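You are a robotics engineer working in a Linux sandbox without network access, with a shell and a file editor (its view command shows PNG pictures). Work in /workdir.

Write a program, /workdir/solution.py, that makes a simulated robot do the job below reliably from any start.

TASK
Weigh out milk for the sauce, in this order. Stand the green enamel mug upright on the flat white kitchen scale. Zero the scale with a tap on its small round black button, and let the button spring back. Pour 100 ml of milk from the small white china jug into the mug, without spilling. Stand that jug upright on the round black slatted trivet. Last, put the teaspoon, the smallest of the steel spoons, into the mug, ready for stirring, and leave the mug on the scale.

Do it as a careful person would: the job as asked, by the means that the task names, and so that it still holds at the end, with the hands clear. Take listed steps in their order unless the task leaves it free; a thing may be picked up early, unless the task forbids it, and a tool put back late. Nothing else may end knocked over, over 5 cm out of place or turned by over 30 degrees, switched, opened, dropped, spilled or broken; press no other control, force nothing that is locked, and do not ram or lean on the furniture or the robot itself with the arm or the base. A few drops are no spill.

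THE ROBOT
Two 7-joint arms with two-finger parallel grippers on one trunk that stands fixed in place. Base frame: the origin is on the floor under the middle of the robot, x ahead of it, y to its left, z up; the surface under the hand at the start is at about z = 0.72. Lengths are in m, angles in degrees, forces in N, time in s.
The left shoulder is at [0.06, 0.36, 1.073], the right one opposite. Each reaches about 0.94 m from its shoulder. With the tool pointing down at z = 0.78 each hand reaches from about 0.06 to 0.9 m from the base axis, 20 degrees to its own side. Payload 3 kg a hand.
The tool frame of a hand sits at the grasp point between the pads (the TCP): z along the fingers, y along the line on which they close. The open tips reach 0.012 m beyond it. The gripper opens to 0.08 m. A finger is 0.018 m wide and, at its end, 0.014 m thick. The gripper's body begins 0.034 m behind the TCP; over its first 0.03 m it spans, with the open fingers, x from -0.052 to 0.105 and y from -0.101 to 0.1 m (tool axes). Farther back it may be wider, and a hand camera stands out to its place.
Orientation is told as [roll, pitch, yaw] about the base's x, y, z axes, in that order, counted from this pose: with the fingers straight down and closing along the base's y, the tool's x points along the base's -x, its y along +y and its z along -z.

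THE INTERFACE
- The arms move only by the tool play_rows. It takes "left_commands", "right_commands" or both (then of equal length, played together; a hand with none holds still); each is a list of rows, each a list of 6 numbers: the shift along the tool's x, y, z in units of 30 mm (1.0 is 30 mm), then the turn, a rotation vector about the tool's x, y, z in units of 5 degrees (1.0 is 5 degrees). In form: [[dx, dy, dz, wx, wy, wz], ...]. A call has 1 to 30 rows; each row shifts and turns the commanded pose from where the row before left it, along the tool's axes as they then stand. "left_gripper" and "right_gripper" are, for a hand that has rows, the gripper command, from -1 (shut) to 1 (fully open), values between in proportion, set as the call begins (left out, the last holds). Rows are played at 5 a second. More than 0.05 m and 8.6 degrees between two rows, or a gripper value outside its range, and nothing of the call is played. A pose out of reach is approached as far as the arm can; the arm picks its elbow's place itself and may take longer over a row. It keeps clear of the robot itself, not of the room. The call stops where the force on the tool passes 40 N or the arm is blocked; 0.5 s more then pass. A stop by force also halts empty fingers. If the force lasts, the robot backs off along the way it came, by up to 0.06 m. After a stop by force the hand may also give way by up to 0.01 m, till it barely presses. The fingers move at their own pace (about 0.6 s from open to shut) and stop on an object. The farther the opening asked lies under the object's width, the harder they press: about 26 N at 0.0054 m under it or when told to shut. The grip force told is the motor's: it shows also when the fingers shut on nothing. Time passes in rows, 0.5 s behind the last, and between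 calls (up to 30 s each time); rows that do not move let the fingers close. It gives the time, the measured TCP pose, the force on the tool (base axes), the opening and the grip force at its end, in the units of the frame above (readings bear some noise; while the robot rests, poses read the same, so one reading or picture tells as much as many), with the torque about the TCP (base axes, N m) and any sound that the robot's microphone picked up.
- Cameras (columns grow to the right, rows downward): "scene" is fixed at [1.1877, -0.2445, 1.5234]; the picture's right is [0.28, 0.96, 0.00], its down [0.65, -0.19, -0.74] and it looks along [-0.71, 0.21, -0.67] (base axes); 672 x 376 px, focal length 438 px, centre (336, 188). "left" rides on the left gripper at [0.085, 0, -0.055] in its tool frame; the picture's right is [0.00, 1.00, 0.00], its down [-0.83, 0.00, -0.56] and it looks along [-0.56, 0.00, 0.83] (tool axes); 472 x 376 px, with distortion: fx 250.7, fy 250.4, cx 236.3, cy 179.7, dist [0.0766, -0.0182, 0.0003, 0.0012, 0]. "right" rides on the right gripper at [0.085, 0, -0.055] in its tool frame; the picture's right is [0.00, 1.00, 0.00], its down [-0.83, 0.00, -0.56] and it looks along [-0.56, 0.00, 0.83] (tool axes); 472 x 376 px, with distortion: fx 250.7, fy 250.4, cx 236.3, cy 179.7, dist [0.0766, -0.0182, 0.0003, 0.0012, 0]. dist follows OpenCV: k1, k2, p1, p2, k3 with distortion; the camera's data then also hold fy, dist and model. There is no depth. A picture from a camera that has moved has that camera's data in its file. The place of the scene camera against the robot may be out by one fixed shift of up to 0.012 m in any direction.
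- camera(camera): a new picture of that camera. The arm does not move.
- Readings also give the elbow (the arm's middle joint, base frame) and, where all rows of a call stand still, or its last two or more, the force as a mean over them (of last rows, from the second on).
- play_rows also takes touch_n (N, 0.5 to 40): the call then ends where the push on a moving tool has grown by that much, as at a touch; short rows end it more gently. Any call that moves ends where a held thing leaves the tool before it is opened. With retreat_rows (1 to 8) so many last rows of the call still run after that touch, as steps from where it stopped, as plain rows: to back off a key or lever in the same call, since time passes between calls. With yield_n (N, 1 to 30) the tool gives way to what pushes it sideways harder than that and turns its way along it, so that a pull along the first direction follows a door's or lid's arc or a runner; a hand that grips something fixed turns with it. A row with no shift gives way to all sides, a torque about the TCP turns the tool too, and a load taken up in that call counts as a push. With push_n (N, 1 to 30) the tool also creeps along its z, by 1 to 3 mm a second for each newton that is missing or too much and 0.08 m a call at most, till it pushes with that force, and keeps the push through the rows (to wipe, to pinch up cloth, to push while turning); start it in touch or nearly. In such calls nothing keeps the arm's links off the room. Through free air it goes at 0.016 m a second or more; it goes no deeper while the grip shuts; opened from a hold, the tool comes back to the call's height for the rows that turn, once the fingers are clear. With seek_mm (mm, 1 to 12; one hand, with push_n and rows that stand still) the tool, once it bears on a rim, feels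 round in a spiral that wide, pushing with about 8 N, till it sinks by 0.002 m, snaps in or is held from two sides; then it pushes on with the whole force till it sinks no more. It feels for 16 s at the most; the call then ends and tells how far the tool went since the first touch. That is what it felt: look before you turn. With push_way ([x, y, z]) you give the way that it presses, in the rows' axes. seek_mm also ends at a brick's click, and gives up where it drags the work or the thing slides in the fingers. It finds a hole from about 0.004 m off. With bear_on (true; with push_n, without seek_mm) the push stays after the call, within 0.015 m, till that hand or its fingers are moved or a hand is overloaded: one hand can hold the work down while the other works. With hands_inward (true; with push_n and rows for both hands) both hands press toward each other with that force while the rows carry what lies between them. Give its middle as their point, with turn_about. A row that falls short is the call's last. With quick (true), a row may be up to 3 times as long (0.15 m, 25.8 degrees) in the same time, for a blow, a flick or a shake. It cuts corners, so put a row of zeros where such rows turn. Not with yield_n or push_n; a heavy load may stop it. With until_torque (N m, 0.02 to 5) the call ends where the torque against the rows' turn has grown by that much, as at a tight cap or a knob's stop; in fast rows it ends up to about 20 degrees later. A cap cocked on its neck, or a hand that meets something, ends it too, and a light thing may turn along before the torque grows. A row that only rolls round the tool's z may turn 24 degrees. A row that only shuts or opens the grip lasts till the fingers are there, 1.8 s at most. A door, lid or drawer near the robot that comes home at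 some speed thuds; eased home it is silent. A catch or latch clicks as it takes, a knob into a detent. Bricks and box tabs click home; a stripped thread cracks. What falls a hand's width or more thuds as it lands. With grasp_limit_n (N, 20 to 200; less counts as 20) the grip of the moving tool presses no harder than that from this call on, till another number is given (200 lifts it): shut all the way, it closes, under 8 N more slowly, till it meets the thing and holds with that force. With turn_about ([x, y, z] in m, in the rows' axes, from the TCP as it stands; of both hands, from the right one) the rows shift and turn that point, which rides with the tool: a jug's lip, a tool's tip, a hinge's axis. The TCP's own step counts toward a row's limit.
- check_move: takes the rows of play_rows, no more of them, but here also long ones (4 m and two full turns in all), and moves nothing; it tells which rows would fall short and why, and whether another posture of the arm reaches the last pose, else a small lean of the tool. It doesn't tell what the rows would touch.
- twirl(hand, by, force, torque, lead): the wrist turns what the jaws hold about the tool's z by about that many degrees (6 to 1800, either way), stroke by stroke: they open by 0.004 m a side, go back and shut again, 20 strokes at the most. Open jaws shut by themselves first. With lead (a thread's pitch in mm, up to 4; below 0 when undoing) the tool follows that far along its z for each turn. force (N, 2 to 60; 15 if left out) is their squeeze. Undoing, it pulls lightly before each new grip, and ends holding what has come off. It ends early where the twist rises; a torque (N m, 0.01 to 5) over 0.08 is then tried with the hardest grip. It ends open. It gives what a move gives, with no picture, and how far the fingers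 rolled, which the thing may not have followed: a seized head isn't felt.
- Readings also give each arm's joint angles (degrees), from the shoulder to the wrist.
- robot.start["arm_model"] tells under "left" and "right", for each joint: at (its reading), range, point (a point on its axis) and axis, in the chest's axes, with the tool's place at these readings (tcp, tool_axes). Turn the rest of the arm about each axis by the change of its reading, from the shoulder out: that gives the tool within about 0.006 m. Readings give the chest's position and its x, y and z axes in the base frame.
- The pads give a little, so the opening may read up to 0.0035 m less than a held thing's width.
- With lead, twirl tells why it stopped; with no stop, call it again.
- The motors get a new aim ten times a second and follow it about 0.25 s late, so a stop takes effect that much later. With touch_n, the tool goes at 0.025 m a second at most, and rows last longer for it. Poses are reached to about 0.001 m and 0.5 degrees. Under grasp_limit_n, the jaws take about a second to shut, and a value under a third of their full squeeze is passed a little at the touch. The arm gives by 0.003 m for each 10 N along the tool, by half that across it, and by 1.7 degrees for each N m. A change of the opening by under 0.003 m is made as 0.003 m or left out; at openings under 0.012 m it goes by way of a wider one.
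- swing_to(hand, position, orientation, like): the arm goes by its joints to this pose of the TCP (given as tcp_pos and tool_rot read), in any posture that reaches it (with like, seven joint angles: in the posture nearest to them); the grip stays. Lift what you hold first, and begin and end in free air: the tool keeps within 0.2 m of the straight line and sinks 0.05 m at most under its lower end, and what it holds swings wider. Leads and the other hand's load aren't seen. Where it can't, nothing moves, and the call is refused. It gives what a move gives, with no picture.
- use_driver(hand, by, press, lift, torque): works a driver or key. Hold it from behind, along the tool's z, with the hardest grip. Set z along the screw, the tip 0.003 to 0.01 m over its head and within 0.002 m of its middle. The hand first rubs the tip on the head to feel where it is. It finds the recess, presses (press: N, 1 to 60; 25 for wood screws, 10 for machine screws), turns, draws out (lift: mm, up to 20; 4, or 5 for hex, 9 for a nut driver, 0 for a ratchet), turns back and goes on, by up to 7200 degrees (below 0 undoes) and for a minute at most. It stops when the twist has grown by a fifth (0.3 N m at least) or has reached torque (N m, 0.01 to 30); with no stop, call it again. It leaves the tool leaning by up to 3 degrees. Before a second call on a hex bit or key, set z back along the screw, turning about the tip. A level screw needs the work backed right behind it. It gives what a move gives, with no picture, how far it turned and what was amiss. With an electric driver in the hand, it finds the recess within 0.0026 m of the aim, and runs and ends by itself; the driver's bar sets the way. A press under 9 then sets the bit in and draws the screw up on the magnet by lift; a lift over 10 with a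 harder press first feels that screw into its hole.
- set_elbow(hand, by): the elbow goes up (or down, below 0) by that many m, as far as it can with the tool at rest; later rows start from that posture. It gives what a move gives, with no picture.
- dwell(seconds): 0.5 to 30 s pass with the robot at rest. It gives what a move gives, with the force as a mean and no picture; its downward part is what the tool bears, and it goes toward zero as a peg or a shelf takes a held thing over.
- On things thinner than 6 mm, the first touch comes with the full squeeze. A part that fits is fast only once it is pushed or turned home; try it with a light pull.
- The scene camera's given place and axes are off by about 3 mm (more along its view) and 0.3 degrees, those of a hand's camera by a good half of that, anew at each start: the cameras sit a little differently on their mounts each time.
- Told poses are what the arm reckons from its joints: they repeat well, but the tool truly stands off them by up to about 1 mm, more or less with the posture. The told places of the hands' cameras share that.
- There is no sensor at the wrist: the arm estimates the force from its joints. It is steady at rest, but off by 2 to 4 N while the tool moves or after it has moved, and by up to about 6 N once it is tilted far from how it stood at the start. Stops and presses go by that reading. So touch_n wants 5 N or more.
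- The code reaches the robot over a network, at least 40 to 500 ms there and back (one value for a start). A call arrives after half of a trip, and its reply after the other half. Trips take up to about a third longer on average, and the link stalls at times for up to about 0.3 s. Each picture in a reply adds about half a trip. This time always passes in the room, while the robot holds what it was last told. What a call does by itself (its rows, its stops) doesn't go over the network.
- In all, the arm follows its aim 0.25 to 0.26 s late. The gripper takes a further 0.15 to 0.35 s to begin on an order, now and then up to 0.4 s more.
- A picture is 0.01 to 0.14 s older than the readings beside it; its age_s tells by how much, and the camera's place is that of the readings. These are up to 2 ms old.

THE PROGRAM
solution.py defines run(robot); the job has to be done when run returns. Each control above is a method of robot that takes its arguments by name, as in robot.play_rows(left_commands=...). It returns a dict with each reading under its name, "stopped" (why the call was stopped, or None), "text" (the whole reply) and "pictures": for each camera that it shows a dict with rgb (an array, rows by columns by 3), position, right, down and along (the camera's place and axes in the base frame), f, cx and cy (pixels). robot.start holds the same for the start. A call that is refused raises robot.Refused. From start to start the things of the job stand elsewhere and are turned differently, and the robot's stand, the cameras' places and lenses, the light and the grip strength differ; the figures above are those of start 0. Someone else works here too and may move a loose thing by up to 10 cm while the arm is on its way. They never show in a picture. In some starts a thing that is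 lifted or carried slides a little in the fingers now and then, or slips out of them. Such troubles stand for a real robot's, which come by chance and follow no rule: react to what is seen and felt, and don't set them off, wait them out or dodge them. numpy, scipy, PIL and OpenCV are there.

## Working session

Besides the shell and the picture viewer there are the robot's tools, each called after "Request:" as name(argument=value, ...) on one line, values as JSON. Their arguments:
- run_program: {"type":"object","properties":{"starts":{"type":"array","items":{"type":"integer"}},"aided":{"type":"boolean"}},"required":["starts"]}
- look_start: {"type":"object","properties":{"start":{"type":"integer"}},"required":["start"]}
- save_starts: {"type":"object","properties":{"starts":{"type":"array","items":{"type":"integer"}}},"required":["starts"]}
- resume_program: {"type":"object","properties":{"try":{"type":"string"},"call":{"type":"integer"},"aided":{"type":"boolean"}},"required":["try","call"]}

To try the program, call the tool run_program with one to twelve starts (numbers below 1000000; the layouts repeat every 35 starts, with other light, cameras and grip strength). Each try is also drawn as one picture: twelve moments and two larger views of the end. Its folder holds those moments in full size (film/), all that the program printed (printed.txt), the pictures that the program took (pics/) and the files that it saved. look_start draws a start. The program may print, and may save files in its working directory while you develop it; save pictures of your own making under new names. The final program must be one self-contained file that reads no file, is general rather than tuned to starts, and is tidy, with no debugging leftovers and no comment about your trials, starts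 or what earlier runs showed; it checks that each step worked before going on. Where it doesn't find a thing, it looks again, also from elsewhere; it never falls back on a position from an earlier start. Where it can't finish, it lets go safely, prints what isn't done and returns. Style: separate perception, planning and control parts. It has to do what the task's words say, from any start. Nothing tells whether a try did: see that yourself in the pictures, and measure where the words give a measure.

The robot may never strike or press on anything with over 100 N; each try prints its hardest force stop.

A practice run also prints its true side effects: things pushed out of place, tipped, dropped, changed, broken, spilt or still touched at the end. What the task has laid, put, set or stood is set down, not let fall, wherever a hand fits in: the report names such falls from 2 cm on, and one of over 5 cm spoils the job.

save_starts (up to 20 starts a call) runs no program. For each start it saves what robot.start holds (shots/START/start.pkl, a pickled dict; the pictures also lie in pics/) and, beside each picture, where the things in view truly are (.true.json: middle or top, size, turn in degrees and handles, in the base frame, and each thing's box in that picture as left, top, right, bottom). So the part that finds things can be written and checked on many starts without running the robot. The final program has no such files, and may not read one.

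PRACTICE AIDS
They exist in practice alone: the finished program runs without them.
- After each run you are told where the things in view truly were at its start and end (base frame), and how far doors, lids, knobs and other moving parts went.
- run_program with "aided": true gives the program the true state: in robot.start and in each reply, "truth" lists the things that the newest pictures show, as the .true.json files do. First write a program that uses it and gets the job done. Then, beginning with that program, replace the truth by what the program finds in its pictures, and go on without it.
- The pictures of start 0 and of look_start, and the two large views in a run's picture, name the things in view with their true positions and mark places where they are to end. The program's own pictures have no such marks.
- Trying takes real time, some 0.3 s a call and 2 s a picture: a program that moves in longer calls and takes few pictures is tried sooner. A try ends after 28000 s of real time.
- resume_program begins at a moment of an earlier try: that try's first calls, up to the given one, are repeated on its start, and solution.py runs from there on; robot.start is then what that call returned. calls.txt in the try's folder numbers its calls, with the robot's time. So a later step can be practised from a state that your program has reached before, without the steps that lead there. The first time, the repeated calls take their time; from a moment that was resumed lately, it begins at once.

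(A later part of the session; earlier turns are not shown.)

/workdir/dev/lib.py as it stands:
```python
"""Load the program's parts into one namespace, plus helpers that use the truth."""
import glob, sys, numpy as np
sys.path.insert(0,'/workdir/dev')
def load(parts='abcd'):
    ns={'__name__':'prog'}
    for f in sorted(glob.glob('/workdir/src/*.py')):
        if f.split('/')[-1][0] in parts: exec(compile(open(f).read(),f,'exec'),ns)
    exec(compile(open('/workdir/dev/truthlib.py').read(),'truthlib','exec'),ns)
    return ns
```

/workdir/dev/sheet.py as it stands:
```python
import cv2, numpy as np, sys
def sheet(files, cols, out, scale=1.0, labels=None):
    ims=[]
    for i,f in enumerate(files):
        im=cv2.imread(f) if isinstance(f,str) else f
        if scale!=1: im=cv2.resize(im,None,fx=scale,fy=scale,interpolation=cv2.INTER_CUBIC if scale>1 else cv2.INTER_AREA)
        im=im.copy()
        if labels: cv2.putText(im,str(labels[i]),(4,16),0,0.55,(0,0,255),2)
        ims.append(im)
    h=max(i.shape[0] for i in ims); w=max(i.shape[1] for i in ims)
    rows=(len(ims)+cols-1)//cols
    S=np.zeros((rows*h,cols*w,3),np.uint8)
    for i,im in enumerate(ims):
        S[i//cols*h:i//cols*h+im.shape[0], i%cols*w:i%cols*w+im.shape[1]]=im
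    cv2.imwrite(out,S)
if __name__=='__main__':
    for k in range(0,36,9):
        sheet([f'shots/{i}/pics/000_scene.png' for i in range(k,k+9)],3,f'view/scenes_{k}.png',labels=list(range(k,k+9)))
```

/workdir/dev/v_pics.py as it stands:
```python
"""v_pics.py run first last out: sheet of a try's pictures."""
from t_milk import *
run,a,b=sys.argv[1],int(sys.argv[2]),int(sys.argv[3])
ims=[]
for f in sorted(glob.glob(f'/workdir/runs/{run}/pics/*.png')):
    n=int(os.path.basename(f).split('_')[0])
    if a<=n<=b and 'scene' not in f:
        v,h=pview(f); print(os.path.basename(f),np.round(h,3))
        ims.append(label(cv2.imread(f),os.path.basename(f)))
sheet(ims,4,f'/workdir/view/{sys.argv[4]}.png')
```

View /workdir/runs/055_start1075/film.png

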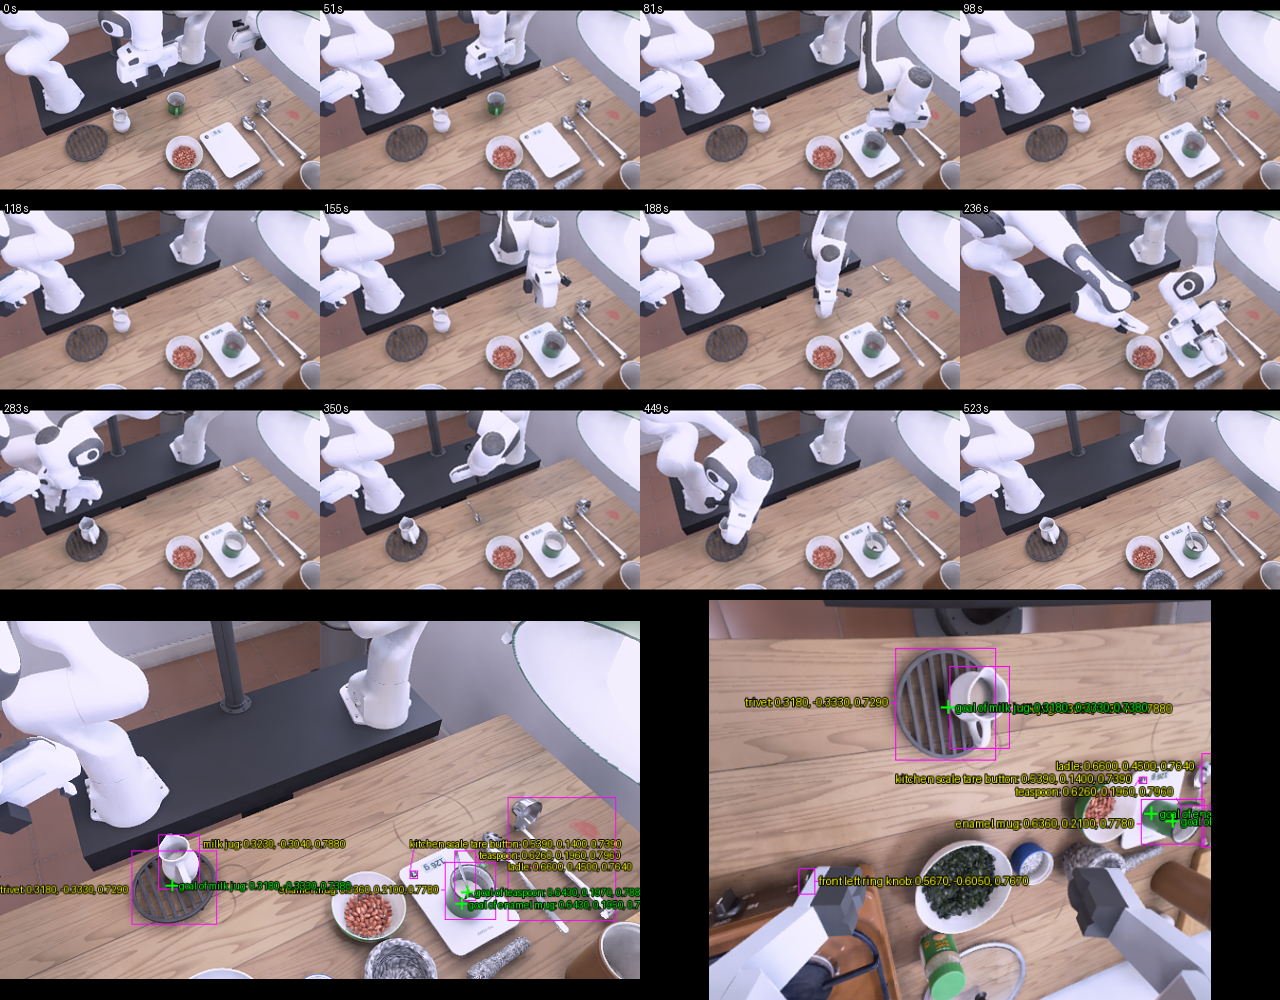

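```bash
cd /workdir; cat src/b4_scene.py; cat src/b1_see.py
```

```text
class Scene:
    """What is known about the things of the job and the clutter around them."""

    # Least scores at which a fit is believed where the thing is expected, at which it is believed
    # anywhere else, and at which no better one is sought.
    LIKELY = {"mug": 0.36, "jug": 0.45, "spoon": 0.5, "scale": 0.5, "trivet": 0.5}
    CLEAR = {"mug": 0.45, "jug": 0.55, "spoon": 0.56, "scale": 0.6, "trivet": 0.62}
    SURE = {"mug": 0.5, "jug": 0.7, "spoon": 0.7, "scale": 0.7, "trivet": 0.65}
    GLIMPSED = {"mug": 0.2, "scale": 0.42, "trivet": 0.38}  # the same for a part that shows where it should
    HELD = {"mug": 0.36, "jug": 0.38}  # the same for a new hold in the fingers
    BASES = {"scale": SCALE_HEIGHT, "trivet": TRIVET_HEIGHT}

    def __init__(self):
        self.things = {}
        self.missing = ["scale", "trivet", "mug", "jug", "spoon"]
        self.carver = None

    def find_missing(self, views, bars):
        """Search the whole table for the missing things, trying more places as the views grow in number."""
        for kind in list(self.missing):
            self._adopt(kind, views, self._search(kind, views, count=max(8, len(views) + 4)), bars[kind])
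        if not self.missing and self.carver is None:
            self.carver = Carver(views, self.things)

    def track(self, kind, view):
        """Find a thing again at or near its last place; if the view does not show it, it is missing."""
        last = self.things[kind]
        sighting = refit(kind, view, last)
        if sighting.score < self.SURE[kind]:
            nearby = self._search(kind, [view], centre=last[:2], half=(0.16, 0.16), count=4)
            sighting = nearby if nearby.score > sighting.score + 0.04 else sighting
        bars = self.LIKELY if flat_distance(sighting.pose, last) < 0.02 else self.CLEAR
        if not self._adopt(kind, [view], sighting, bars[kind]):
            return False
        self.carver.add(view, self.things)
        return True

    def in_place(self, kind, view):
        """Whether a thing is still at its place, going by the part in view; None if that is too small."""
        here, elsewhere, part = glimpse(kind, view, self.things[kind])
        return bool(here > max(self.GLIMPSED[kind], elsewhere - 0.12)) if part > 0.15 else None

    def carries(self, base, pose):
        """Whether something at this pose stands on the scale or the trivet."""
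        return flat_distance(pose, self.things[base]) < SCALE_HALF[1]

    def relief(self, without=None):
        return self.carver.relief().with_things({kind: pose for kind, pose in self.things.items() if kind != without})

    def _search(self, kind, views, **box):
        """The best fit of a thing on the bare table within a box, or on the scale or the trivet."""
        sightings = [search(kind, views, **box)]
        for base, height in self.BASES.items():
            if kind in SOLIDS and base in self.things:
                on_base = search(kind, views, TABLE + height, self.things[base][:2], (0.09, 0.09), 4)
                sightings = [sighting for sighting in sightings if not self.carries(base, sighting.pose)]
                sightings.append(on_base if self.carries(base, on_base.pose) else UNSEEN)
        return best_of(sightings)

    def _adopt(self, kind, views, sighting, bar):
        self.missing = [other for other in self.missing if other != kind]
        if sighting.score < bar:
            self.missing.append(kind)
            return False
        last = self.things.get(kind)
        self.things[kind] = with_handle(views, sighting.pose, last) if kind == "mug" else sighting.pose
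        return True


# ======================================================================================
# Perception
# ======================================================================================

class View:
    """A picture from a hand's camera, with the geometry to look up points of the room in it."""

    def __init__(self, picture, hand, opening, camera_offset=(0, 0, 0)):
        self.origin = picture["position"] + axes(hand) @ camera_offset
        self.axes = np.array([picture[name] for name in ("right", "down", "along")], float)
        self.focal = np.array([picture["f"], picture.get("fy", picture["f"])], float)
        self.centre = np.array([picture["cx"], picture["cy"]], float) - 0.5
        self.lens = [float(k) for k in picture.get("dist", np.zeros(5))]
        self.rgb = np.asarray(picture["rgb"], np.float32)
        red, green, blue = np.moveaxis(np.log(cv2.GaussianBlur(self.rgb, (0, 0), 0.6) + 6), 2, 0)
        shown = np.ones(red.shape, np.float32)
        for side, piece in product((1, -1), FINGER_PIECES):
            corners = self.project(to_world(hand, (piece + [0, opening / 2, 0]) * [1, side, 1]))
            cv2.fillConvexPoly(shown, cv2.convexHull(corners.round().astype(np.int32)), 0)
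        # Coolness, greenness and lightness; their differences do not depend on the light's colour.
        self.tones = np.dstack([blue - red, green - (red + blue) / 2, (red + green + blue) / 3,
                                cv2.erode(shown, np.ones((5, 5)))])
        self.wood = self._find_wood()

    def _find_wood(self):
        """Mask of the bare table top, which is the warmest of the tones that cover much of it."""
        tones = self.sample(self.tones, Relief.places[60:150:2, 40:260:2] + TABLE * UP).reshape(-1, 4)
        tones = tones if tones[:, 3].sum() > 600 else self.tones[::4, ::4].reshape(-1, 4)
        tones = tones[tones[:, 3] > 0.999]
        typical = np.median(tones[np.abs(tones[:, 0] - np.percentile(tones[:, 0], 30)) < 0.07], axis=0)
        cool, green, light, _ = np.moveaxis(cv2.GaussianBlur(self.tones, (0, 0), 0.7) - typical, 2, 0)
        return ((cool > -0.24) & (cool < 0.14) & (np.abs(green) < 0.07) & (light > -0.9)).astype(np.float32)

    def project(self, points):
        local = ((points - self.origin) @ self.axes.T).astype(np.float32)
        x, y = np.moveaxis(np.clip(local[..., :2] / np.maximum(local[..., 2:], 1e-3), -1.3, 1.3), -1, 0)
        k1, k2, p1, p2, k3 = self.lens
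        rr = x * x + y * y
        gain = 1 + rr * (k1 + rr * (k2 + rr * k3)) + 2 * (p1 * y + p2 * x)
        return (np.stack([x * gain + p2 * rr, y * gain + p1 * rr], -1) * self.focal + self.centre).astype(np.float32)

    def sample(self, image, points):
        """The image's values at a two-dimensional array of points; zero outside the picture."""
        return cv2.remap(image, self.project(points), None, cv2.INTER_LINEAR)

    def silhouette(self, things, balls=()):
        """Mask of the pixels that the things and the balls (centre, radius) cover, with a margin."""
        shapes = [to_world(pose, outline.pieces) for kind, pose in things.items() for outline in OUTLINES[kind]]
        shapes += [[centre + radius * BALL] for centre, radius in balls
                   if (centre - self.origin) @ self.axes[2] > radius]
        mask = np.zeros(self.wood.shape, np.uint8)
        for shape in shapes:
            for piece in self.project(np.array(shape)):
                cv2.fillConvexPoly(mask, cv2.convexHull(piece.round().astype(np.int32)), 1)
        return cv2.dilate(mask, np.ones((9, 9))) > 0

    def hide(self, things, balls=()):
        """Leave what the things and the balls cover out of all further look-ups."""
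        self.tones[self.silhouette(things, balls), 3] = 0

    def verdicts(self, things):
        """For each pixel: -1 for bare table, 1 for clutter, 0 for the fingers and the known things."""
        other = ndimage.binary_opening(self.wood < 0.5, np.ones((2, 2)))
        other |= ndimage.binary_fill_holes(ndimage.binary_closing(other, iterations=2))
        return (np.where(other, ~self.silhouette(things), -1) * (self.tones[..., 3] > 0.5)).astype(np.float32)

    def pixel_size(self, point):
        return np.linalg.norm(point[:3] - self.origin) / self.focal[0]

    def outline(self, pieces, spacing):
        """Points on the outline of a union of convex pieces, and the outward directions there."""
        local = (pieces - self.origin) @ self.axes.T
        depth = np.maximum(local[..., 2], 0.01)
        flat = np.clip(local[..., :2] / depth[..., None], -3, 3)
        low, high = np.clip([flat.min((0, 1)), flat.max((0, 1))], -1.1, 1.1)
        zoom = 400 / max((high - low).max(), 0.01)
        canvas = np.zeros((408, 408), np.uint8)
        for piece in ((flat - low) * zoom + 4) * 16:
            cv2.fillConvexPoly(canvas, cv2.convexHull(piece.astype(np.int32)), 1, shift=4)
        step = max(2, int(spacing / depth.mean() * zoom))
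        found = [np.zeros((0, 4))]
        for chain in cv2.findContours(canvas, cv2.RETR_LIST, cv2.CHAIN_APPROX_NONE)[0]:
            chain = chain[:, 0]
            along = (np.roll(chain, -4, 0) - np.roll(chain, 4, 0))[::step]
            if len(chain) > 30:
                found.append(np.c_[(chain[::step] - 4) / zoom + low, -along[:, 1], along[:, 0]])
        found = np.vstack(found)
        nearest = cKDTree(flat.reshape(-1, 2)).query(found[:, :2])[1]
        points = np.c_[found[:, :2], np.ones(len(found))] * depth.reshape(-1, 1)[nearest]
        outward = found[:, 2:] / np.maximum(np.linalg.norm(found[:, 2:], axis=1, keepdims=True), 1e-6)
        return points @ self.axes + self.origin, outward @ self.axes[:2]


def disc(radius):
    return cv2.getStructuringElement(cv2.MORPH_ELLIPSE, (2 * radius + 1, 2 * radius + 1))


def rings(count, *sections):
    return np.vstack([ring(radius, z, count) for radius, z in sections])


def joined(sections):
    """Convex pieces that link each section of a shape to the next."""
    return np.array([np.vstack(pair) for pair in zip(sections, sections[1:])])


def smoothed(curve):
    """Points along a smooth line through the points of a curve in the x-z plane."""
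    knots = np.arange(len(curve))
    return np.insert(CubicSpline(knots, curve)(np.linspace(0, knots[-1], 2 * len(curve))), 1, 0, axis=1)


def strap(curve, half_width, half_thickness):
    """Pieces of a handle that follows such a curve."""
    blob = np.array([(x, y, z) for x, z, _ in ring(half_thickness, 0, 12) for y in (-half_width, half_width, 0)])
    return joined([blob + point for point in smoothed(curve)])


def slab(half, corner, low, high):
    arcs = ring(1, 0, 36) @ axes(make_pose((0, 0, 0), yaw=5)).T
    rim = corner * arcs + np.sign(arcs) * [half[0] - corner, half[1] - corner, 0]
    rim = np.vstack([np.linspace(a, b, 6, endpoint=False) for a, b in zip(rim, np.roll(rim, -1, 0))])
    return joined([rim + low * UP, rim + high * UP])


def hoop(radius, z, thickness):
    section = thickness * ring(1, 0, 12)[:, [0, 2, 1]] + [radius, 0, z]
    return joined([to_world(make_pose((0, 0, 0), yaw=yaw), section) for yaw in range(0, 361, 10)])


BALL = np.vstack([ring(np.sqrt(1 - z * z), z, 10) for z in (-0.9, -0.5, 0, 0.5, 0.9)])
OPEN_PAD = np.array(list(product((-0.0062, 0.0082), (0.0395, 0.0501), (-0.0118, 0.0047))))
FINGER_PIECES = [np.array(list(product((-0.009, 0.009), (0, 0.015), (-0.011, 0.012)))),
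                 np.array([(x, y, z) for x in (-0.012, 0.012)
                           for y, z in ((0, 0.008), (0.017, 0), (0.031, 0.035), (0.033, 0.07), (0.003, 0.07))])]

# How tones rise from outside an outline to inside it: weights of coolness, greenness, lightness.
PALE, DARK, GREEN, ENAMEL, STEEL, SHADED, GLASS = np.array(
    [(4, 0, 1.5), (1, 0, -4), (1, 7, -0.8), (3, -10, 1.5), (6, 0, 0), (0, 0, -6), (5, 10, -4)], float)

# An outline is that of some convex pieces, with the tone step across it, how deep inside that tone
# is probed, and its share of the score. A beacon has pairs of points in and around a thing that
# serve from any side; tried on a grid of some spacing, it places the thing's anchor within the slack.
Outline = namedtuple("Outline", "pieces tone depth share")
Beacon = namedtuple("Beacon", "inside outside tone spacing slack")
OUTLINES = {
    "mug": [Outline(np.vstack([joined([ring(MUG_WALL - 0.003, 0), ring(MUG_WALL, 0.006), ring(MUG_WALL, 0.04),
                                       ring(MUG_WALL, MUG_HEIGHT - 0.004), ring(MUG_RIM + 0.001, MUG_HEIGHT - 0.001)]),
                               strap(MUG_HANDLE, 0.006, 0.0012)]), GREEN, 0.003, 0.45),
            Outline(hoop(MUG_RIM, MUG_HEIGHT - 0.0007, 0.0014), DARK, 0.0014, 0.25),
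            Outline(ring(MUG_RIM - 0.0014, MUG_HEIGHT)[None], ENAMEL, 0.008, 0.3)],
    "jug": [Outline(np.vstack([joined([jug_ring(radius, z) for radius, z in JUG_PROFILE]),
                               strap(JUG_HANDLE, 0.006, 0.0045)]), PALE, 0.004, 0.85),
            Outline(jug_ring(JUG_PROFILE[-1][0] - 0.003, 0.1)[None], SHADED, 0.002, 0.15)],
    "spoon": [Outline(joined([ring(1, 0, 8)[:, [2, 0, 1]] * [0, half, 0.001] + [x, 0, z] for x, half, z in part]),
                      STEEL, 0.002, 0.5) for part in (SPOON_PROFILE[:6], SPOON_PROFILE[5:])],
    "scale": [Outline(slab(SCALE_HALF, SCALE_CORNER, 0.004, SCALE_HEIGHT), PALE, 0.012, 0.76),
              Outline((SCALE_BUTTON + ring(0.009, -0.0005))[None], DARK, 0.002, 0.12),
              Outline(SCALE_DISPLAY + slab(DISPLAY_HALF, 0.001, 0, 0), GLASS, 0.002, 0.12)],
    "trivet": [Outline(joined([ring(TRIVET_RADIUS, z, 72) for z in (TRIVET_HEIGHT - 0.006, TRIVET_HEIGHT)]),
                       DARK, 0.006, 1.0)],
    "pads": [Outline(np.array([OPEN_PAD, OPEN_PAD * [1, -1, 1]]), SHADED / 2, 0.003, 1.0)],
}
BEACONS = {
    "mug": [Beacon(rings(12, (0.037, 0.008), (0.04, 0.04), (0.04, 0.065), (0.043, 0.079)),
                   rings(12, (0.062, 0.0), (0.062, 0.04), (0.062, 0.085), (0.03, 0.08)),
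                   np.array([1.5, 7.0, -1.5]), 0.008, 0.02),
            Beacon(rings(12, (0.043, 0.079), (0.043, 0.079)), rings(12, (0.037, 0.08), (0.049, 0.08)),
                   SHADED / 2, 0.003, 0.004),
            Beacon(ring(0.038, 0.076, 24), ring(0.050, 0.08, 24), ENAMEL, 0.004, 0.006)],
    "jug": [Beacon(rings(10, (0.026, 0.02), (0.026, 0.05), (0.026, 0.09)),
                   rings(10, (0.056, 0.0), (0.056, 0.05), (0.056, 0.11)), PALE, 0.008, 0.018)],
    "spoon": [Beacon(rings(12, (0.005, 0.01), (0.009, 0.01)), ring(0.029, 0.005, 24), STEEL, 0.005, 0.01)],
    "scale": [Beacon(rings(12, (0.04, 0.018), (0.072, 0.018)), ring(0.135, 0.0, 24), PALE, 0.008, 0.036)],
    "trivet": [Beacon(ring(0.084, 0.016, 24), ring(0.105, 0.0, 24), DARK, 0.008, 0.015)],
}
ANCHORS = {kind: np.array([0.046 * (kind == "spoon"), 0, 0]) for kind in BEACONS}
Sighting = namedtuple("Sighting", "score pose")
UNSEEN = Sighting(0.0, np.zeros(6))


def best_of(sightings):
    return max(sightings, key=lambda sighting: sighting.score)


def contrast(view, inside, outside, weights):
    """For each row of point pairs: summed agreement with the expected tone steps, and pairs seen."""
    inner, outer = view.sample(view.tones, inside), view.sample(view.tones, outside)
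    seen = np.minimum(inner[..., 3], outer[..., 3]) > 0.999
    return (np.tanh((inner - outer)[..., :3] @ weights) * seen).sum(-1), seen.sum(-1)


def outline_votes(kind, views, pose, reach, frame, shifts):
    """For each outline: its share, and for each shift its agreement and the part seen, in whole outlines."""
    turns = axes(frame) @ axes(shifts) @ axes(frame).T
    pivots = to_world(frame, shifts[:, :3])[:, None]
    for pieces, weights, depth, share in OUTLINES[kind]:
        votes, most = np.zeros((2, len(shifts))), 1
        for view in views:
            points, outward = view.outline(to_world(pose, pieces), max(0.002, reach / 2, 2.5 * view.pixel_size(pose)))
            if len(points):
                width = max(reach, 1.2 * view.pixel_size(pose))
                pair = [(points + by * outward - frame[:3]) @ turns.transpose(0, 2, 1) + pivots
                        for by in (-min(width, depth), width)]
                votes += contrast(view, *pair, weights)
                most = max(most, len(points))
        yield share, *votes / most


def outline_scores(kind, views, pose, reach, frame=None, shifts=np.zeros((1, 6))):
    """How well the thing's outlines lie on edges, for each shift of its pose within the frame.

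    An outline is marked down if much of it is out of view.
    """
    votes = outline_votes(kind, views, pose, reach, pose if frame is None else frame, shifts)
    return sum(share * agreement / np.maximum(seen, 0.65) for share, agreement, seen in votes)


def glimpse(kind, view, pose):
    """Scores of just the part of a thing that is in view, at its pose and elsewhere, and that part's size."""
    shifts = level_shifts(0.09, 61)
    here = np.hypot(*shifts.T[:2]) < 0.012
    votes = outline_votes(kind, [view], pose, 0.002 if kind == "mug" else 0.004, pose, shifts)
    agreement, seen = sum(share * np.array(pair) for share, *pair in votes)
    part = seen[here].mean()
    scores = agreement / np.maximum(seen, max(part, 0.1))
    return scores[here].max(), scores[~here].max(), part


def fit(kind, views, pose, frame=None, free=(0, 1, 5), span=(0.012, 12.0), rounds=4):
    """Slide and turn a pose, along the free coordinates of a frame, till its outlines fit best."""
    free = free[:2] if kind == "trivet" else free
    grid = np.array(list(product(np.linspace(-1, 1, 7), repeat=len(free))))
    shifts = np.zeros((len(grid), 6))
    shifts[:, free] = grid * np.repeat(span, 3)[list(free)]
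    for stage in range(rounds):
        pivot = pose if frame is None else frame
        scaled = shifts / 2.2 ** stage
        scores = outline_scores(kind, views, pose, max(0.0012, span[0] / 2.5 / 2 ** stage), pivot, scaled)
        weights = np.exp((scores - scores.max()) / 0.01)
        pose = compose(compose(pivot, weights @ scaled / weights.sum()), compose(invert(pivot), pose))
    return Sighting(outline_scores(kind, views, pose, 0.002)[0], pose)


def likely_places(kind, beacon, views, foot, centre, half):
    """The places within a box at which a beacon answers, the likeliest first."""
    xs, ys = (c + np.arange(-h, h, beacon.spacing) for c, h in zip(centre, half))
    places = np.array(list(product(xs, ys, [foot])))
    agreement, seen = np.zeros((2, len(places)))
    for view, part in product(views, np.array_split(np.arange(len(places)), len(places) // 8000 + 1)):
        outside = places[part, None] + beacon.outside
        more, pairs = contrast(view, places[part, None] + beacon.inside, outside, beacon.tone)
        agreement[part] += more * (view.sample(view.wood, outside).mean(1) ** 2 if kind == "spoon" else 1)
        seen[part] += pairs
    scores = (agreement / (seen + 0.3 * len(beacon.inside))).reshape(len(xs), len(ys))
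    peaks = np.flatnonzero((scores == ndimage.maximum_filter(scores, 7)) & (scores > 0.1))
    return places[peaks[np.argsort(-scores.flat[peaks])]]


def level_shifts(half, count):
    return np.pad(list(product(np.linspace(-half, half, count), repeat=2)), ((0, 0), (0, 4)))


def best_turns(kind, views, place, slack, count):
    """The best rough poses of a thing with its anchor near a place, each turned another way."""
    shifts = level_shifts(slack, 5)
    poses = [make_pose(place - ANCHORS[kind][0] * heading(yaw), yaw=yaw)
             for yaw in np.arange(0.0, 360, {"trivet": 360, "spoon": 8}.get(kind, 12))]
    table = np.array([outline_scores(kind, views, pose, slack / 2, pose, shifts) for pose in poses])
    scores = table.max(1)
    scores[scores < ndimage.maximum_filter1d(scores, 5, mode="wrap")] = -1
    return [compose(poses[i], shifts[table[i].argmax()]) for i in np.argsort(-scores)[:count]]


def with_handle(views, mug, last=None):
    """The mug's pose, turned to where a thin green line shows beside it; as it last was if none does."""
    turns = np.linspace(at_yaw(mug, -180), at_yaw(mug, 180), 120, endpoint=False)
    lines = smoothed(MUG_HANDLE)[1:-1] @ axes(turns).transpose(0, 2, 1) + mug[:3]
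    body = to_world(mug, rings(24, (MUG_WALL + 0.003, 0), (MUG_RIM + 0.002, MUG_HEIGHT)))
    scores = np.zeros(len(turns)) if last is None else 0.1 * np.exp(-(angle_between(last, turns) / 25) ** 2)
    for view in views:
        widest = disc(int(0.01 / view.pixel_size(raised(mug, 0.05))))
        thin = cv2.morphologyEx(cv2.GaussianBlur(view.tones[..., 1], (0, 0), 0.7), cv2.MORPH_TOPHAT, widest)
        shown = cv2.fillConvexPoly(view.tones[..., 3].copy(), cv2.convexHull(view.project(body).astype(np.int32)), 0)
        green = np.minimum(view.sample(cv2.dilate(thin, np.ones((3, 3))), lines) / 0.15, 1)
        scores += ((green - 0.4) * (view.sample(shown, lines) > 0.99)).mean(1)
    return turns[ndimage.uniform_filter1d(scores, 3, mode="wrap").argmax()]


def doubt(kind, view, pose):
    """How much speaks for a look-alike.

    Such are a bigger spoon, whose steel goes on past an end of the teaspoon or beside its neck,
    a trivet without bare table around it, and a scale that turns its display away from the robot.
    """
    if kind == "spoon":
        past, *sides = (to_world(pose, [[(end * x, y, 0.005) for x in (0.078, 0.084, 0.09)] for end in (-1, 1)])
                        for y in (0, -0.025, 0.025))
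        beside, afar = (to_world(pose, [list(product((0.004, 0.011, 0.018), (-y, y), (0.012,)))])
                        for y in (0.0035 + 2.2 * view.pixel_size(pose), 0.02))
        longer = np.min([contrast(view, past, side, STEEL)[0] for side in sides], 0).max() / 3
        return max(0, longer) + max(0, contrast(view, beside, afar, STEEL)[0][0] / 5)
    if kind == "trivet":
        around = to_world(pose, ring(TRIVET_RADIUS + 0.015, 0.01)[None])
        return (view.sample(view.tones, around)[..., 3] * (1 - view.sample(view.wood, around))).mean()
    return 0.3 * (kind == "scale" and abs(wrap(pose[5])) > 120)


def vetted(kind, views, sighting):
    doubts = sum(doubt(kind, view, sighting.pose) for view in views) / max(1, len(views))
    return sighting._replace(score=sighting.score * max(0, 1 - 0.5 * doubts))


def refit(kind, view, pose):
    """The fit of a thing at about its place, turned as before unless another way fits clearly better."""
    kept = best_of(vetted(kind, [view], fit(kind, [view], pose, span=span)) for span in ((0.012, 12.0), (0.003, 3.0)))
    turn = best_turns(kind, [view], to_world(kept.pose, ANCHORS[kind]), 0.004, 1)[0]
    turned = vetted(kind, [view], fit(kind, [view], turn, span=(0.004, 9.0)))
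    return turned if turned.score > kept.score + 0.04 else kept


def corroborated(kind, views, sighting):
    """Score a sighting by the two views that show it best, allowing each camera a small error of its own."""
    scores = sorted(vetted(kind, [view], fit(kind, [view], sighting.pose, span=(0.003, 2.0), rounds=2)).score
                    for view in views)
    return sighting._replace(score=np.mean(scores[-2:]))


def search(kind, views, foot=TABLE, centre=(0.58, 0.0), half=(0.42, 0.66), count=8):
    """The best fit of a thing that stands within a box, turned any way."""
    rough, sightings = [], [UNSEEN]
    for beacon in BEACONS[kind]:
        for place in likely_places(kind, beacon, views, foot, centre, half)[:count // min(2, len(BEACONS[kind]))]:
            around = place + ring(0.03, 0.02, 6)[None]
            showing = [view for view in views if view.sample(view.tones, around)[..., 3].any()]
            pose = best_turns(kind, showing, place, beacon.slack, 1)[0]
            sighting = fit(kind, showing, pose, span=(0.6 * beacon.slack, 9.0), rounds=3)
            rough.append((vetted(kind, showing, sighting), showing))
    for sighting, showing in sorted(rough, key=lambda pair: -pair[0].score)[:3]:
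        turns = best_turns(kind, showing, to_world(sighting.pose, ANCHORS[kind]), 0.004, 2)
        sighting = best_of(vetted(kind, showing, fit(kind, showing, pose, span=(0.005, 9.0))) for pose in turns)
        sightings.append(corroborated(kind, views, sighting))
    return best_of(sightings)


def camera_offset(picture, hand, elsewhere):
    """How far, in the hand's frame, a camera sits from its told place, going by the open finger pads.

    A second picture, taken elsewhere, makes up for dark things behind the dark pads.
    """
    view = View(dict(picture, rgb=np.maximum(picture["rgb"], elsewhere["rgb"])), hand, FULL_OPENING)
    view.tones[..., 3] = 1
    pads = fit("pads", [view], hand, free=(0, 1, 2), rounds=5)
    return -to_world(invert(hand), pads.pose[:3]) * (pads.score > 0.5)


def fit_hold(kind, view, hand, hold, margin):
    """The hand's pose in the frame of the thing it holds, which may have slid or swung between the pads.

    A change counts only if it betters the score by the margin. The jug may also have sagged till
    it hangs by its rim, which lets it swing any way.
    """
    def shifted(sag=0.0, swing=0.0):
        return compose(compose(hand, make_pose(-sag * UP, pitch=swing)), invert(hold))

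    along_pads, across_pads = (0, 2, 4), (1, 3, 5)
    unchanged = Sighting(outline_scores(kind, [view], shifted(), 0.002)[0] + margin, shifted())
    changed = [fit(kind, [view], shifted(swing=swing), hand, along_pads, (0.009, 12.0), 5) for swing in (0, -16, 16)]
    best = best_of([unchanged, *changed])
    if kind == "jug" and best.score < 0.7:
        sagged = Sighting(0.0, shifted(sag=0.016))
        for free in (across_pads, along_pads) * 2:
            sagged = fit(kind, [view], sagged.pose, hand, free, (0.006, 9.0))
        best = sagged if sagged.score > best.score + 0.1 else best
    return Sighting(best.score, compose(invert(best.pose), hand))


def spoon_edge_scores(view, spoons):
    """For each pose of the spoon: how well the picture's grain runs along its edges, whatever the steel mirrors."""
    across, down = (cv2.Sobel(view.tones[..., :3], -1, *order) / 8 for order in ((1, 0), (0, 1)))
    xx, yy, xy = (cv2.GaussianBlur(cells.sum(2), (0, 0), 1.5) for cells in (across ** 2, down ** 2, across * down))
    grain = np.dstack([xx - yy, 2 * xy]) / (xx + yy + 0.0004)[..., None] * view.tones[..., 3:]
    side = interp1d(SPOON_PROFILE[:, 0], SPOON_PROFILE, axis=0)(np.r_[-0.068:0.02:0.008, 0.021:0.07:0.002])
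    edges = np.vstack([side, side[::-1] * [1, -1, 1]]) @ axes(spoons).transpose(0, 2, 1) + spoons[:, None, :3]
    pixels = view.project(edges)
    along = np.roll(pixels, -1, 1) - np.roll(pixels, 1, 1)
    doubled = 2 * np.arctan2(along[..., 0], -along[..., 1])
    agreement = (view.sample(grain, edges) * np.dstack([np.cos(doubled), np.sin(doubled)])).sum((1, 2))
    return agreement / np.maximum(view.sample(view.tones, edges)[..., 3].sum(1), 0.65 * edges.shape[1])


def fit_spoon_hold(view, hand, hold):
    """The hand's pose in the spoon's frame: as before, unless the spoon has clearly swung far about the pinch."""
    pinch, swings = make_pose(-0.008 * UP), np.arange(-20, 91, 2) * np.sign(axes(hold)[1, 1])
    swung = compose(np.array([compose(hand, pinch + [0, 0, 0, 0, swing, 0]) for swing in swings]),
                    invert(compose(hold, pinch)))
    plays = product(np.linspace(-0.012, 0.012, 9), (-0.001, 0, 0.001), [0], (-12, 0, 12), [0], np.linspace(-3, 3, 5))
    spoons = np.vstack([compose(swung, np.array(play)) for play in plays])
    scores = spoon_edge_scores(view, spoons)
    unswung = scores.reshape(-1, len(swings))[:, np.abs(swings) < 20].max()
    return compose(invert(spoons[scores.argmax()]), hand) if scores.max() > max(0.55, unswung + 0.1) else hold


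def spoon_in_milk(view, mug):
    """Whether a darker streak crosses the even white of the milk that shows through the mug's mouth."""
    milk = to_world(mug, rings(60, *((radius, MILK_LEVEL) for radius in np.arange(0.002, 0.033, 0.002))))
    mouth = milk + (view.origin - milk) * (MUG_HEIGHT - MILK_LEVEL) / (view.origin[2] - milk[:, 2:])
    streaks = cv2.morphologyEx(view.tones[..., 2], cv2.MORPH_BLACKHAT, disc(int(0.008 / view.pixel_size(mug))))
    shown = flat_distance(mouth.T, mug) < MUG_WALL - 0.006
    return (shown & (view.sample(streaks, milk[None])[0] > 0.2)).mean() > 0.025
```

```bash
cd /workdir/dev; python v_pics.py 055_start1075 250 282 b; cat t_milk.py; cat runlib.py
```

```text
255_right.png [ 0.319 -0.299  0.938  0.339 24.099 13.256]
256_right.png [ 0.319 -0.299  0.938  0.345 24.134 13.256]
261_right.png [ 0.306 -0.301  0.949  0.295 24.189 58.425]
266_right.png [  0.307  -0.304   0.948   0.188  24.011 -32.106]
269_left.png [  0.36    0.45    1.13  -19.779  14.201   0.225]
270_right.png [ 0.36  -0.45   1.129 20.006 13.94  -0.11 ]
272_left.png [ 0.449  0.14   1.061  5.869 21.851 -0.116]
275_right.png [ 0.448 -0.139  1.059 -5.915 22.204  0.053]
279_left.png [ 0.559  0.28   1.021 -0.106 29.916 -0.187]
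282_right.png [ 0.559 -0.279  1.018 -0.133 30.232 -0.107]
"""Readings of the display in the saved pictures of final-build tries (scale pose from the layout's truth)."""
from runlib import *
import json, os
D=Display()
def scale_of(start):
    for f in glob.glob(f'/workdir/shots/{start%35}/**/*.true.json',recursive=True):
        T=json.load(open(f)); T=T if isinstance(T,list) else T.get('things',T)
        for t in T:
            if t['name']=='kitchen scale pan':
                p=t.get('top') or t.get('centre'); return make_pose((p[0]-0.018,p[1],TABLE))
def pview(f):
    pic={k:(np.array(v) if isinstance(v,list) else v) for k,v in json.load(open(f[:-4]+'.json')).items()}
    pic['rgb']=cv2.imread(f)[...,::-1]
    A=np.array([pic['right'],pic['down'],pic['along']]).T
    C=np.array([[0,1,0],[-0.827,0,-0.562],[-0.562,0,0.827]]).T
    R=A@C.T@TOOL_AXES
    hand=pose_from(pic['position']-R@CAMERA_PLACE,R)
    return View(pic,hand,0.08),hand
def pics(run):
    return sorted((f for f in glob.glob(f'/workdir/runs/{run}/pics/*.png') if not os.path.basename(f).startswith('000')),key=lambda f:int(os.path.basename(f).split('_')[0]))
if __name__=='__main__':
    ims=[]
    for d in sorted(sum([glob.glob(f'/workdir/runs/{p}*') for p in sys.argv[1:]],[])):
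        run=os.path.basename(d); sc=scale_of(int(run.split('start')[1])); seq=[]
        for f in pics(run):
            pos=np.array(json.load(open(f[:-4]+'.json'))['position'])
            if np.linalg.norm(pos-to_world(sc,SCALE_DISPLAY))>0.36: continue
            v,_=pview(f); g=D.read(v,sc)
            if g is not None: seq.append((int(os.path.basename(f).split('_')[0]),g,v))
        vals=[g for _,g,_ in seq]
        print(run,[g for i,g in enumerate(vals) if not i or g!=vals[i-1]])
        before=[s for s in seq if 90<s[1]<115][-1:]
        for n,g,v in before+seq[-1:]: ims.append(label(cv2.copyMakeBorder(warp(v,sc),20,0,0,4,0),f'{run[9:]} #{n}'))
    sheet(ims,6,'/workdir/view/a.png')
import pickle, sys, cv2, glob
from lib import load
_main=__name__=='__main__'; ns=load('abcd'); globals().update(ns)
from sheet import sheet
np.set_printoptions(precision=4,suppress=True,linewidth=220)
def metas(run):
    M=pickle.load(open(f'/workdir/runs/{run}/meta.pkl','rb'))
    files=[f for f in sorted(glob.glob(f'/workdir/runs/{run}/pics/*.png'),key=lambda f:int(f.split('/')[-1].split('_')[0])) if not f.split('/')[-1].startswith('000')]
    files=files[len(files)-len(M):]
    for m,f in zip(M,files):
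        assert m['side'] in f,(m['n'],f); m['file']=f
    return {m['n']:m for m in M}
def rview(run,m):
    rgb=cv2.imread(m['file'])[...,::-1]
    return View(dict(m['pic'],rgb=rgb),m['pose'],m['width'],offset_of(run,m['side']))
import functools
@functools.cache
def offset_of(run,side):
    m=next(m for m in metas(run).values() if m['side']==side and m['width']>0.0795)
    first=glob.glob(f'/workdir/runs/{run}/pics/000_{side}.png')[0]
    return camera_offset(dict(m['pic'],rgb=cv2.imread(m['file'])[...,::-1]),m['pose'],dict(rgb=cv2.imread(first)[...,::-1]))
def label(im,t):
    im=np.ascontiguousarray(im); cv2.putText(im,str(t),(4,16),0,0.55,(0,0,255),2); return im
def warp(view,scale,res=0.0003):
    u,v=np.meshgrid(np.arange(-0.036,0.036,res),np.arange(-0.016,0.016,res))
    return view.sample(view.rgb,to_world(scale,SCALE_DISPLAY+np.dstack([-v,-u,0*u])))[...,::-1].astype(np.uint8)
if _main:
    ims=[]
    for a in sys.argv[2:]:
        run,nums=a.split(':'); M=metas(run)
        for n in nums.split(','):
            kinds=n.lstrip('0123456789'); n=int(n[:len(n)-len(kinds)]); m=M[n]; v=rview(run,m); th=[]
            if 'h' in kinds and m['load']: th.append((m['load'][1],compose(m['pose'],invert(m['load'][3]))))
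            for c,k in zip('mjsct',('mug','jug','spoon','scale','trivet')):
                if c in kinds: th.append((k,m['things'][k]))
            ims.append(label(drawn(v,th,1) if kinds else v.rgb[...,::-1].astype(np.uint8),f'{run[-7:]} {n}'))
    sheet(ims,int(sys.argv[1]),'/workdir/view/a.png')

import re
def states_from_log(run):
    out={}; cur={}
    for l in open(f'/workdir/runs/{run}/log.txt'):
        m=re.match(r'\[ *(\d+) +[\d.]+\] (play_rows|swing_to) (left|right) .*-> (\[[^\]]*\]).* q (\[[^\]]*\])',l)
        if m: cur[m[3]]=(np.array(eval(m[4])),np.radians(eval(m[5])))
        m=re.match(r'\[ *(\d+) ',l)
        if m: out[int(m[1])]=dict(cur)
    return out
_st=pickle.load(open('/workdir/shots/0/start.pkl','rb'))
ARMS={s:Arm(_st['arm_model'][s],np.array(_st['chest position']),np.array(_st['chest axes'])) for s in SIDES}
def masked(run,m,S):
    v=rview(run,m); o=other_side(m['side']); S=S[m['n']]
    v.hide({m['load'][1]:compose(S[m['load'][0]][0],invert(m['load'][3]))} if m['load'] else {},
           zip(ARMS[o].spheres(S[o][1][None])[0],ARM_RADII) if o in S else ())
    return v

def scene_at(run,n):
    """Planner and Scene as they stood at call n (carver from the survey's pictures)."""
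    M=metas(run); ks=list(M); first=next(k for k in ks if len(M[k]['things'])==5)
    sc=Scene(); sc.missing=[]
    sc.carver=Carver(first_views(run)+[rview(run,M[k]) for k in ks if 4<k<first],M[first]['things'])
    L=open(f'/workdir/runs/{run}/log.txt').read(); S=states_from_log(run)
    weighs={int(a) for a in re.findall(r'\[ *(\d+) +[\d.]+\] +SEE scale',L)}&{int(a) for a in re.findall(r'\[ *(\d+) +[\d.]+\] +READ',L)}
    for k in sorted(weighs):
        if k<n: sc.carver.add(masked(run,M[k],S),M[k]['things'])
    sc.things.update(M[min(k for k in ks if k>=n)]['things'] if n<=ks[-1] else M[ks[-1]]['things'])
    return Planner(_st),sc,M
def show_relief(r,paths=(),name='/workdir/view/a.png'):
    im=cv2.applyColorMap(np.clip((r.heights-TABLE)*2200,0,255).astype(np.uint8),cv2.COLORMAP_VIRIDIS); im[~r.clear&(r.heights<=TABLE)]=90
    im=cv2.resize(im,None,fx=3,fy=3,interpolation=cv2.INTER_NEAREST)
    for p in paths:
        for q in p:
            i,j=Relief.cells(q); cv2.circle(im,(int(j*3),int(i*3)),3,(0,0,255),-1)
    im=np.ascontiguousarray(im[::-1,::-1])
    return im

import json
def first_views(run):
    out=[]
    for side in SIDES:
        j=json.load(open(f'/workdir/runs/{run}/pics/000_{side}.json')); rgb=cv2.imread(f'/workdir/runs/{run}/pics/000_{side}.png')[...,::-1]
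        m=next(m for m in metas(run).values() if m['side']==side); pic=dict(m['pic'],rgb=rgb,**{k:np.array(j[k]) for k in ('position','right','down','along')})
        A=lambda p:np.array([p[k] for k in ('right','down','along')],float).T
        R=A(pic)@np.linalg.inv(A(m['pic'])); hand=pose_from(pic['position']+R@(m['pose'][:3]-m['pic']['position']),R@axes(m['pose']))
        out.append(View(pic,hand,0.08,offset_of(run,side)))
    return out
def survey_views(run,n=12):
    M=metas(run); return first_views(run)+[rview(run,M[k]) for k in M if 4<k<=n]
```

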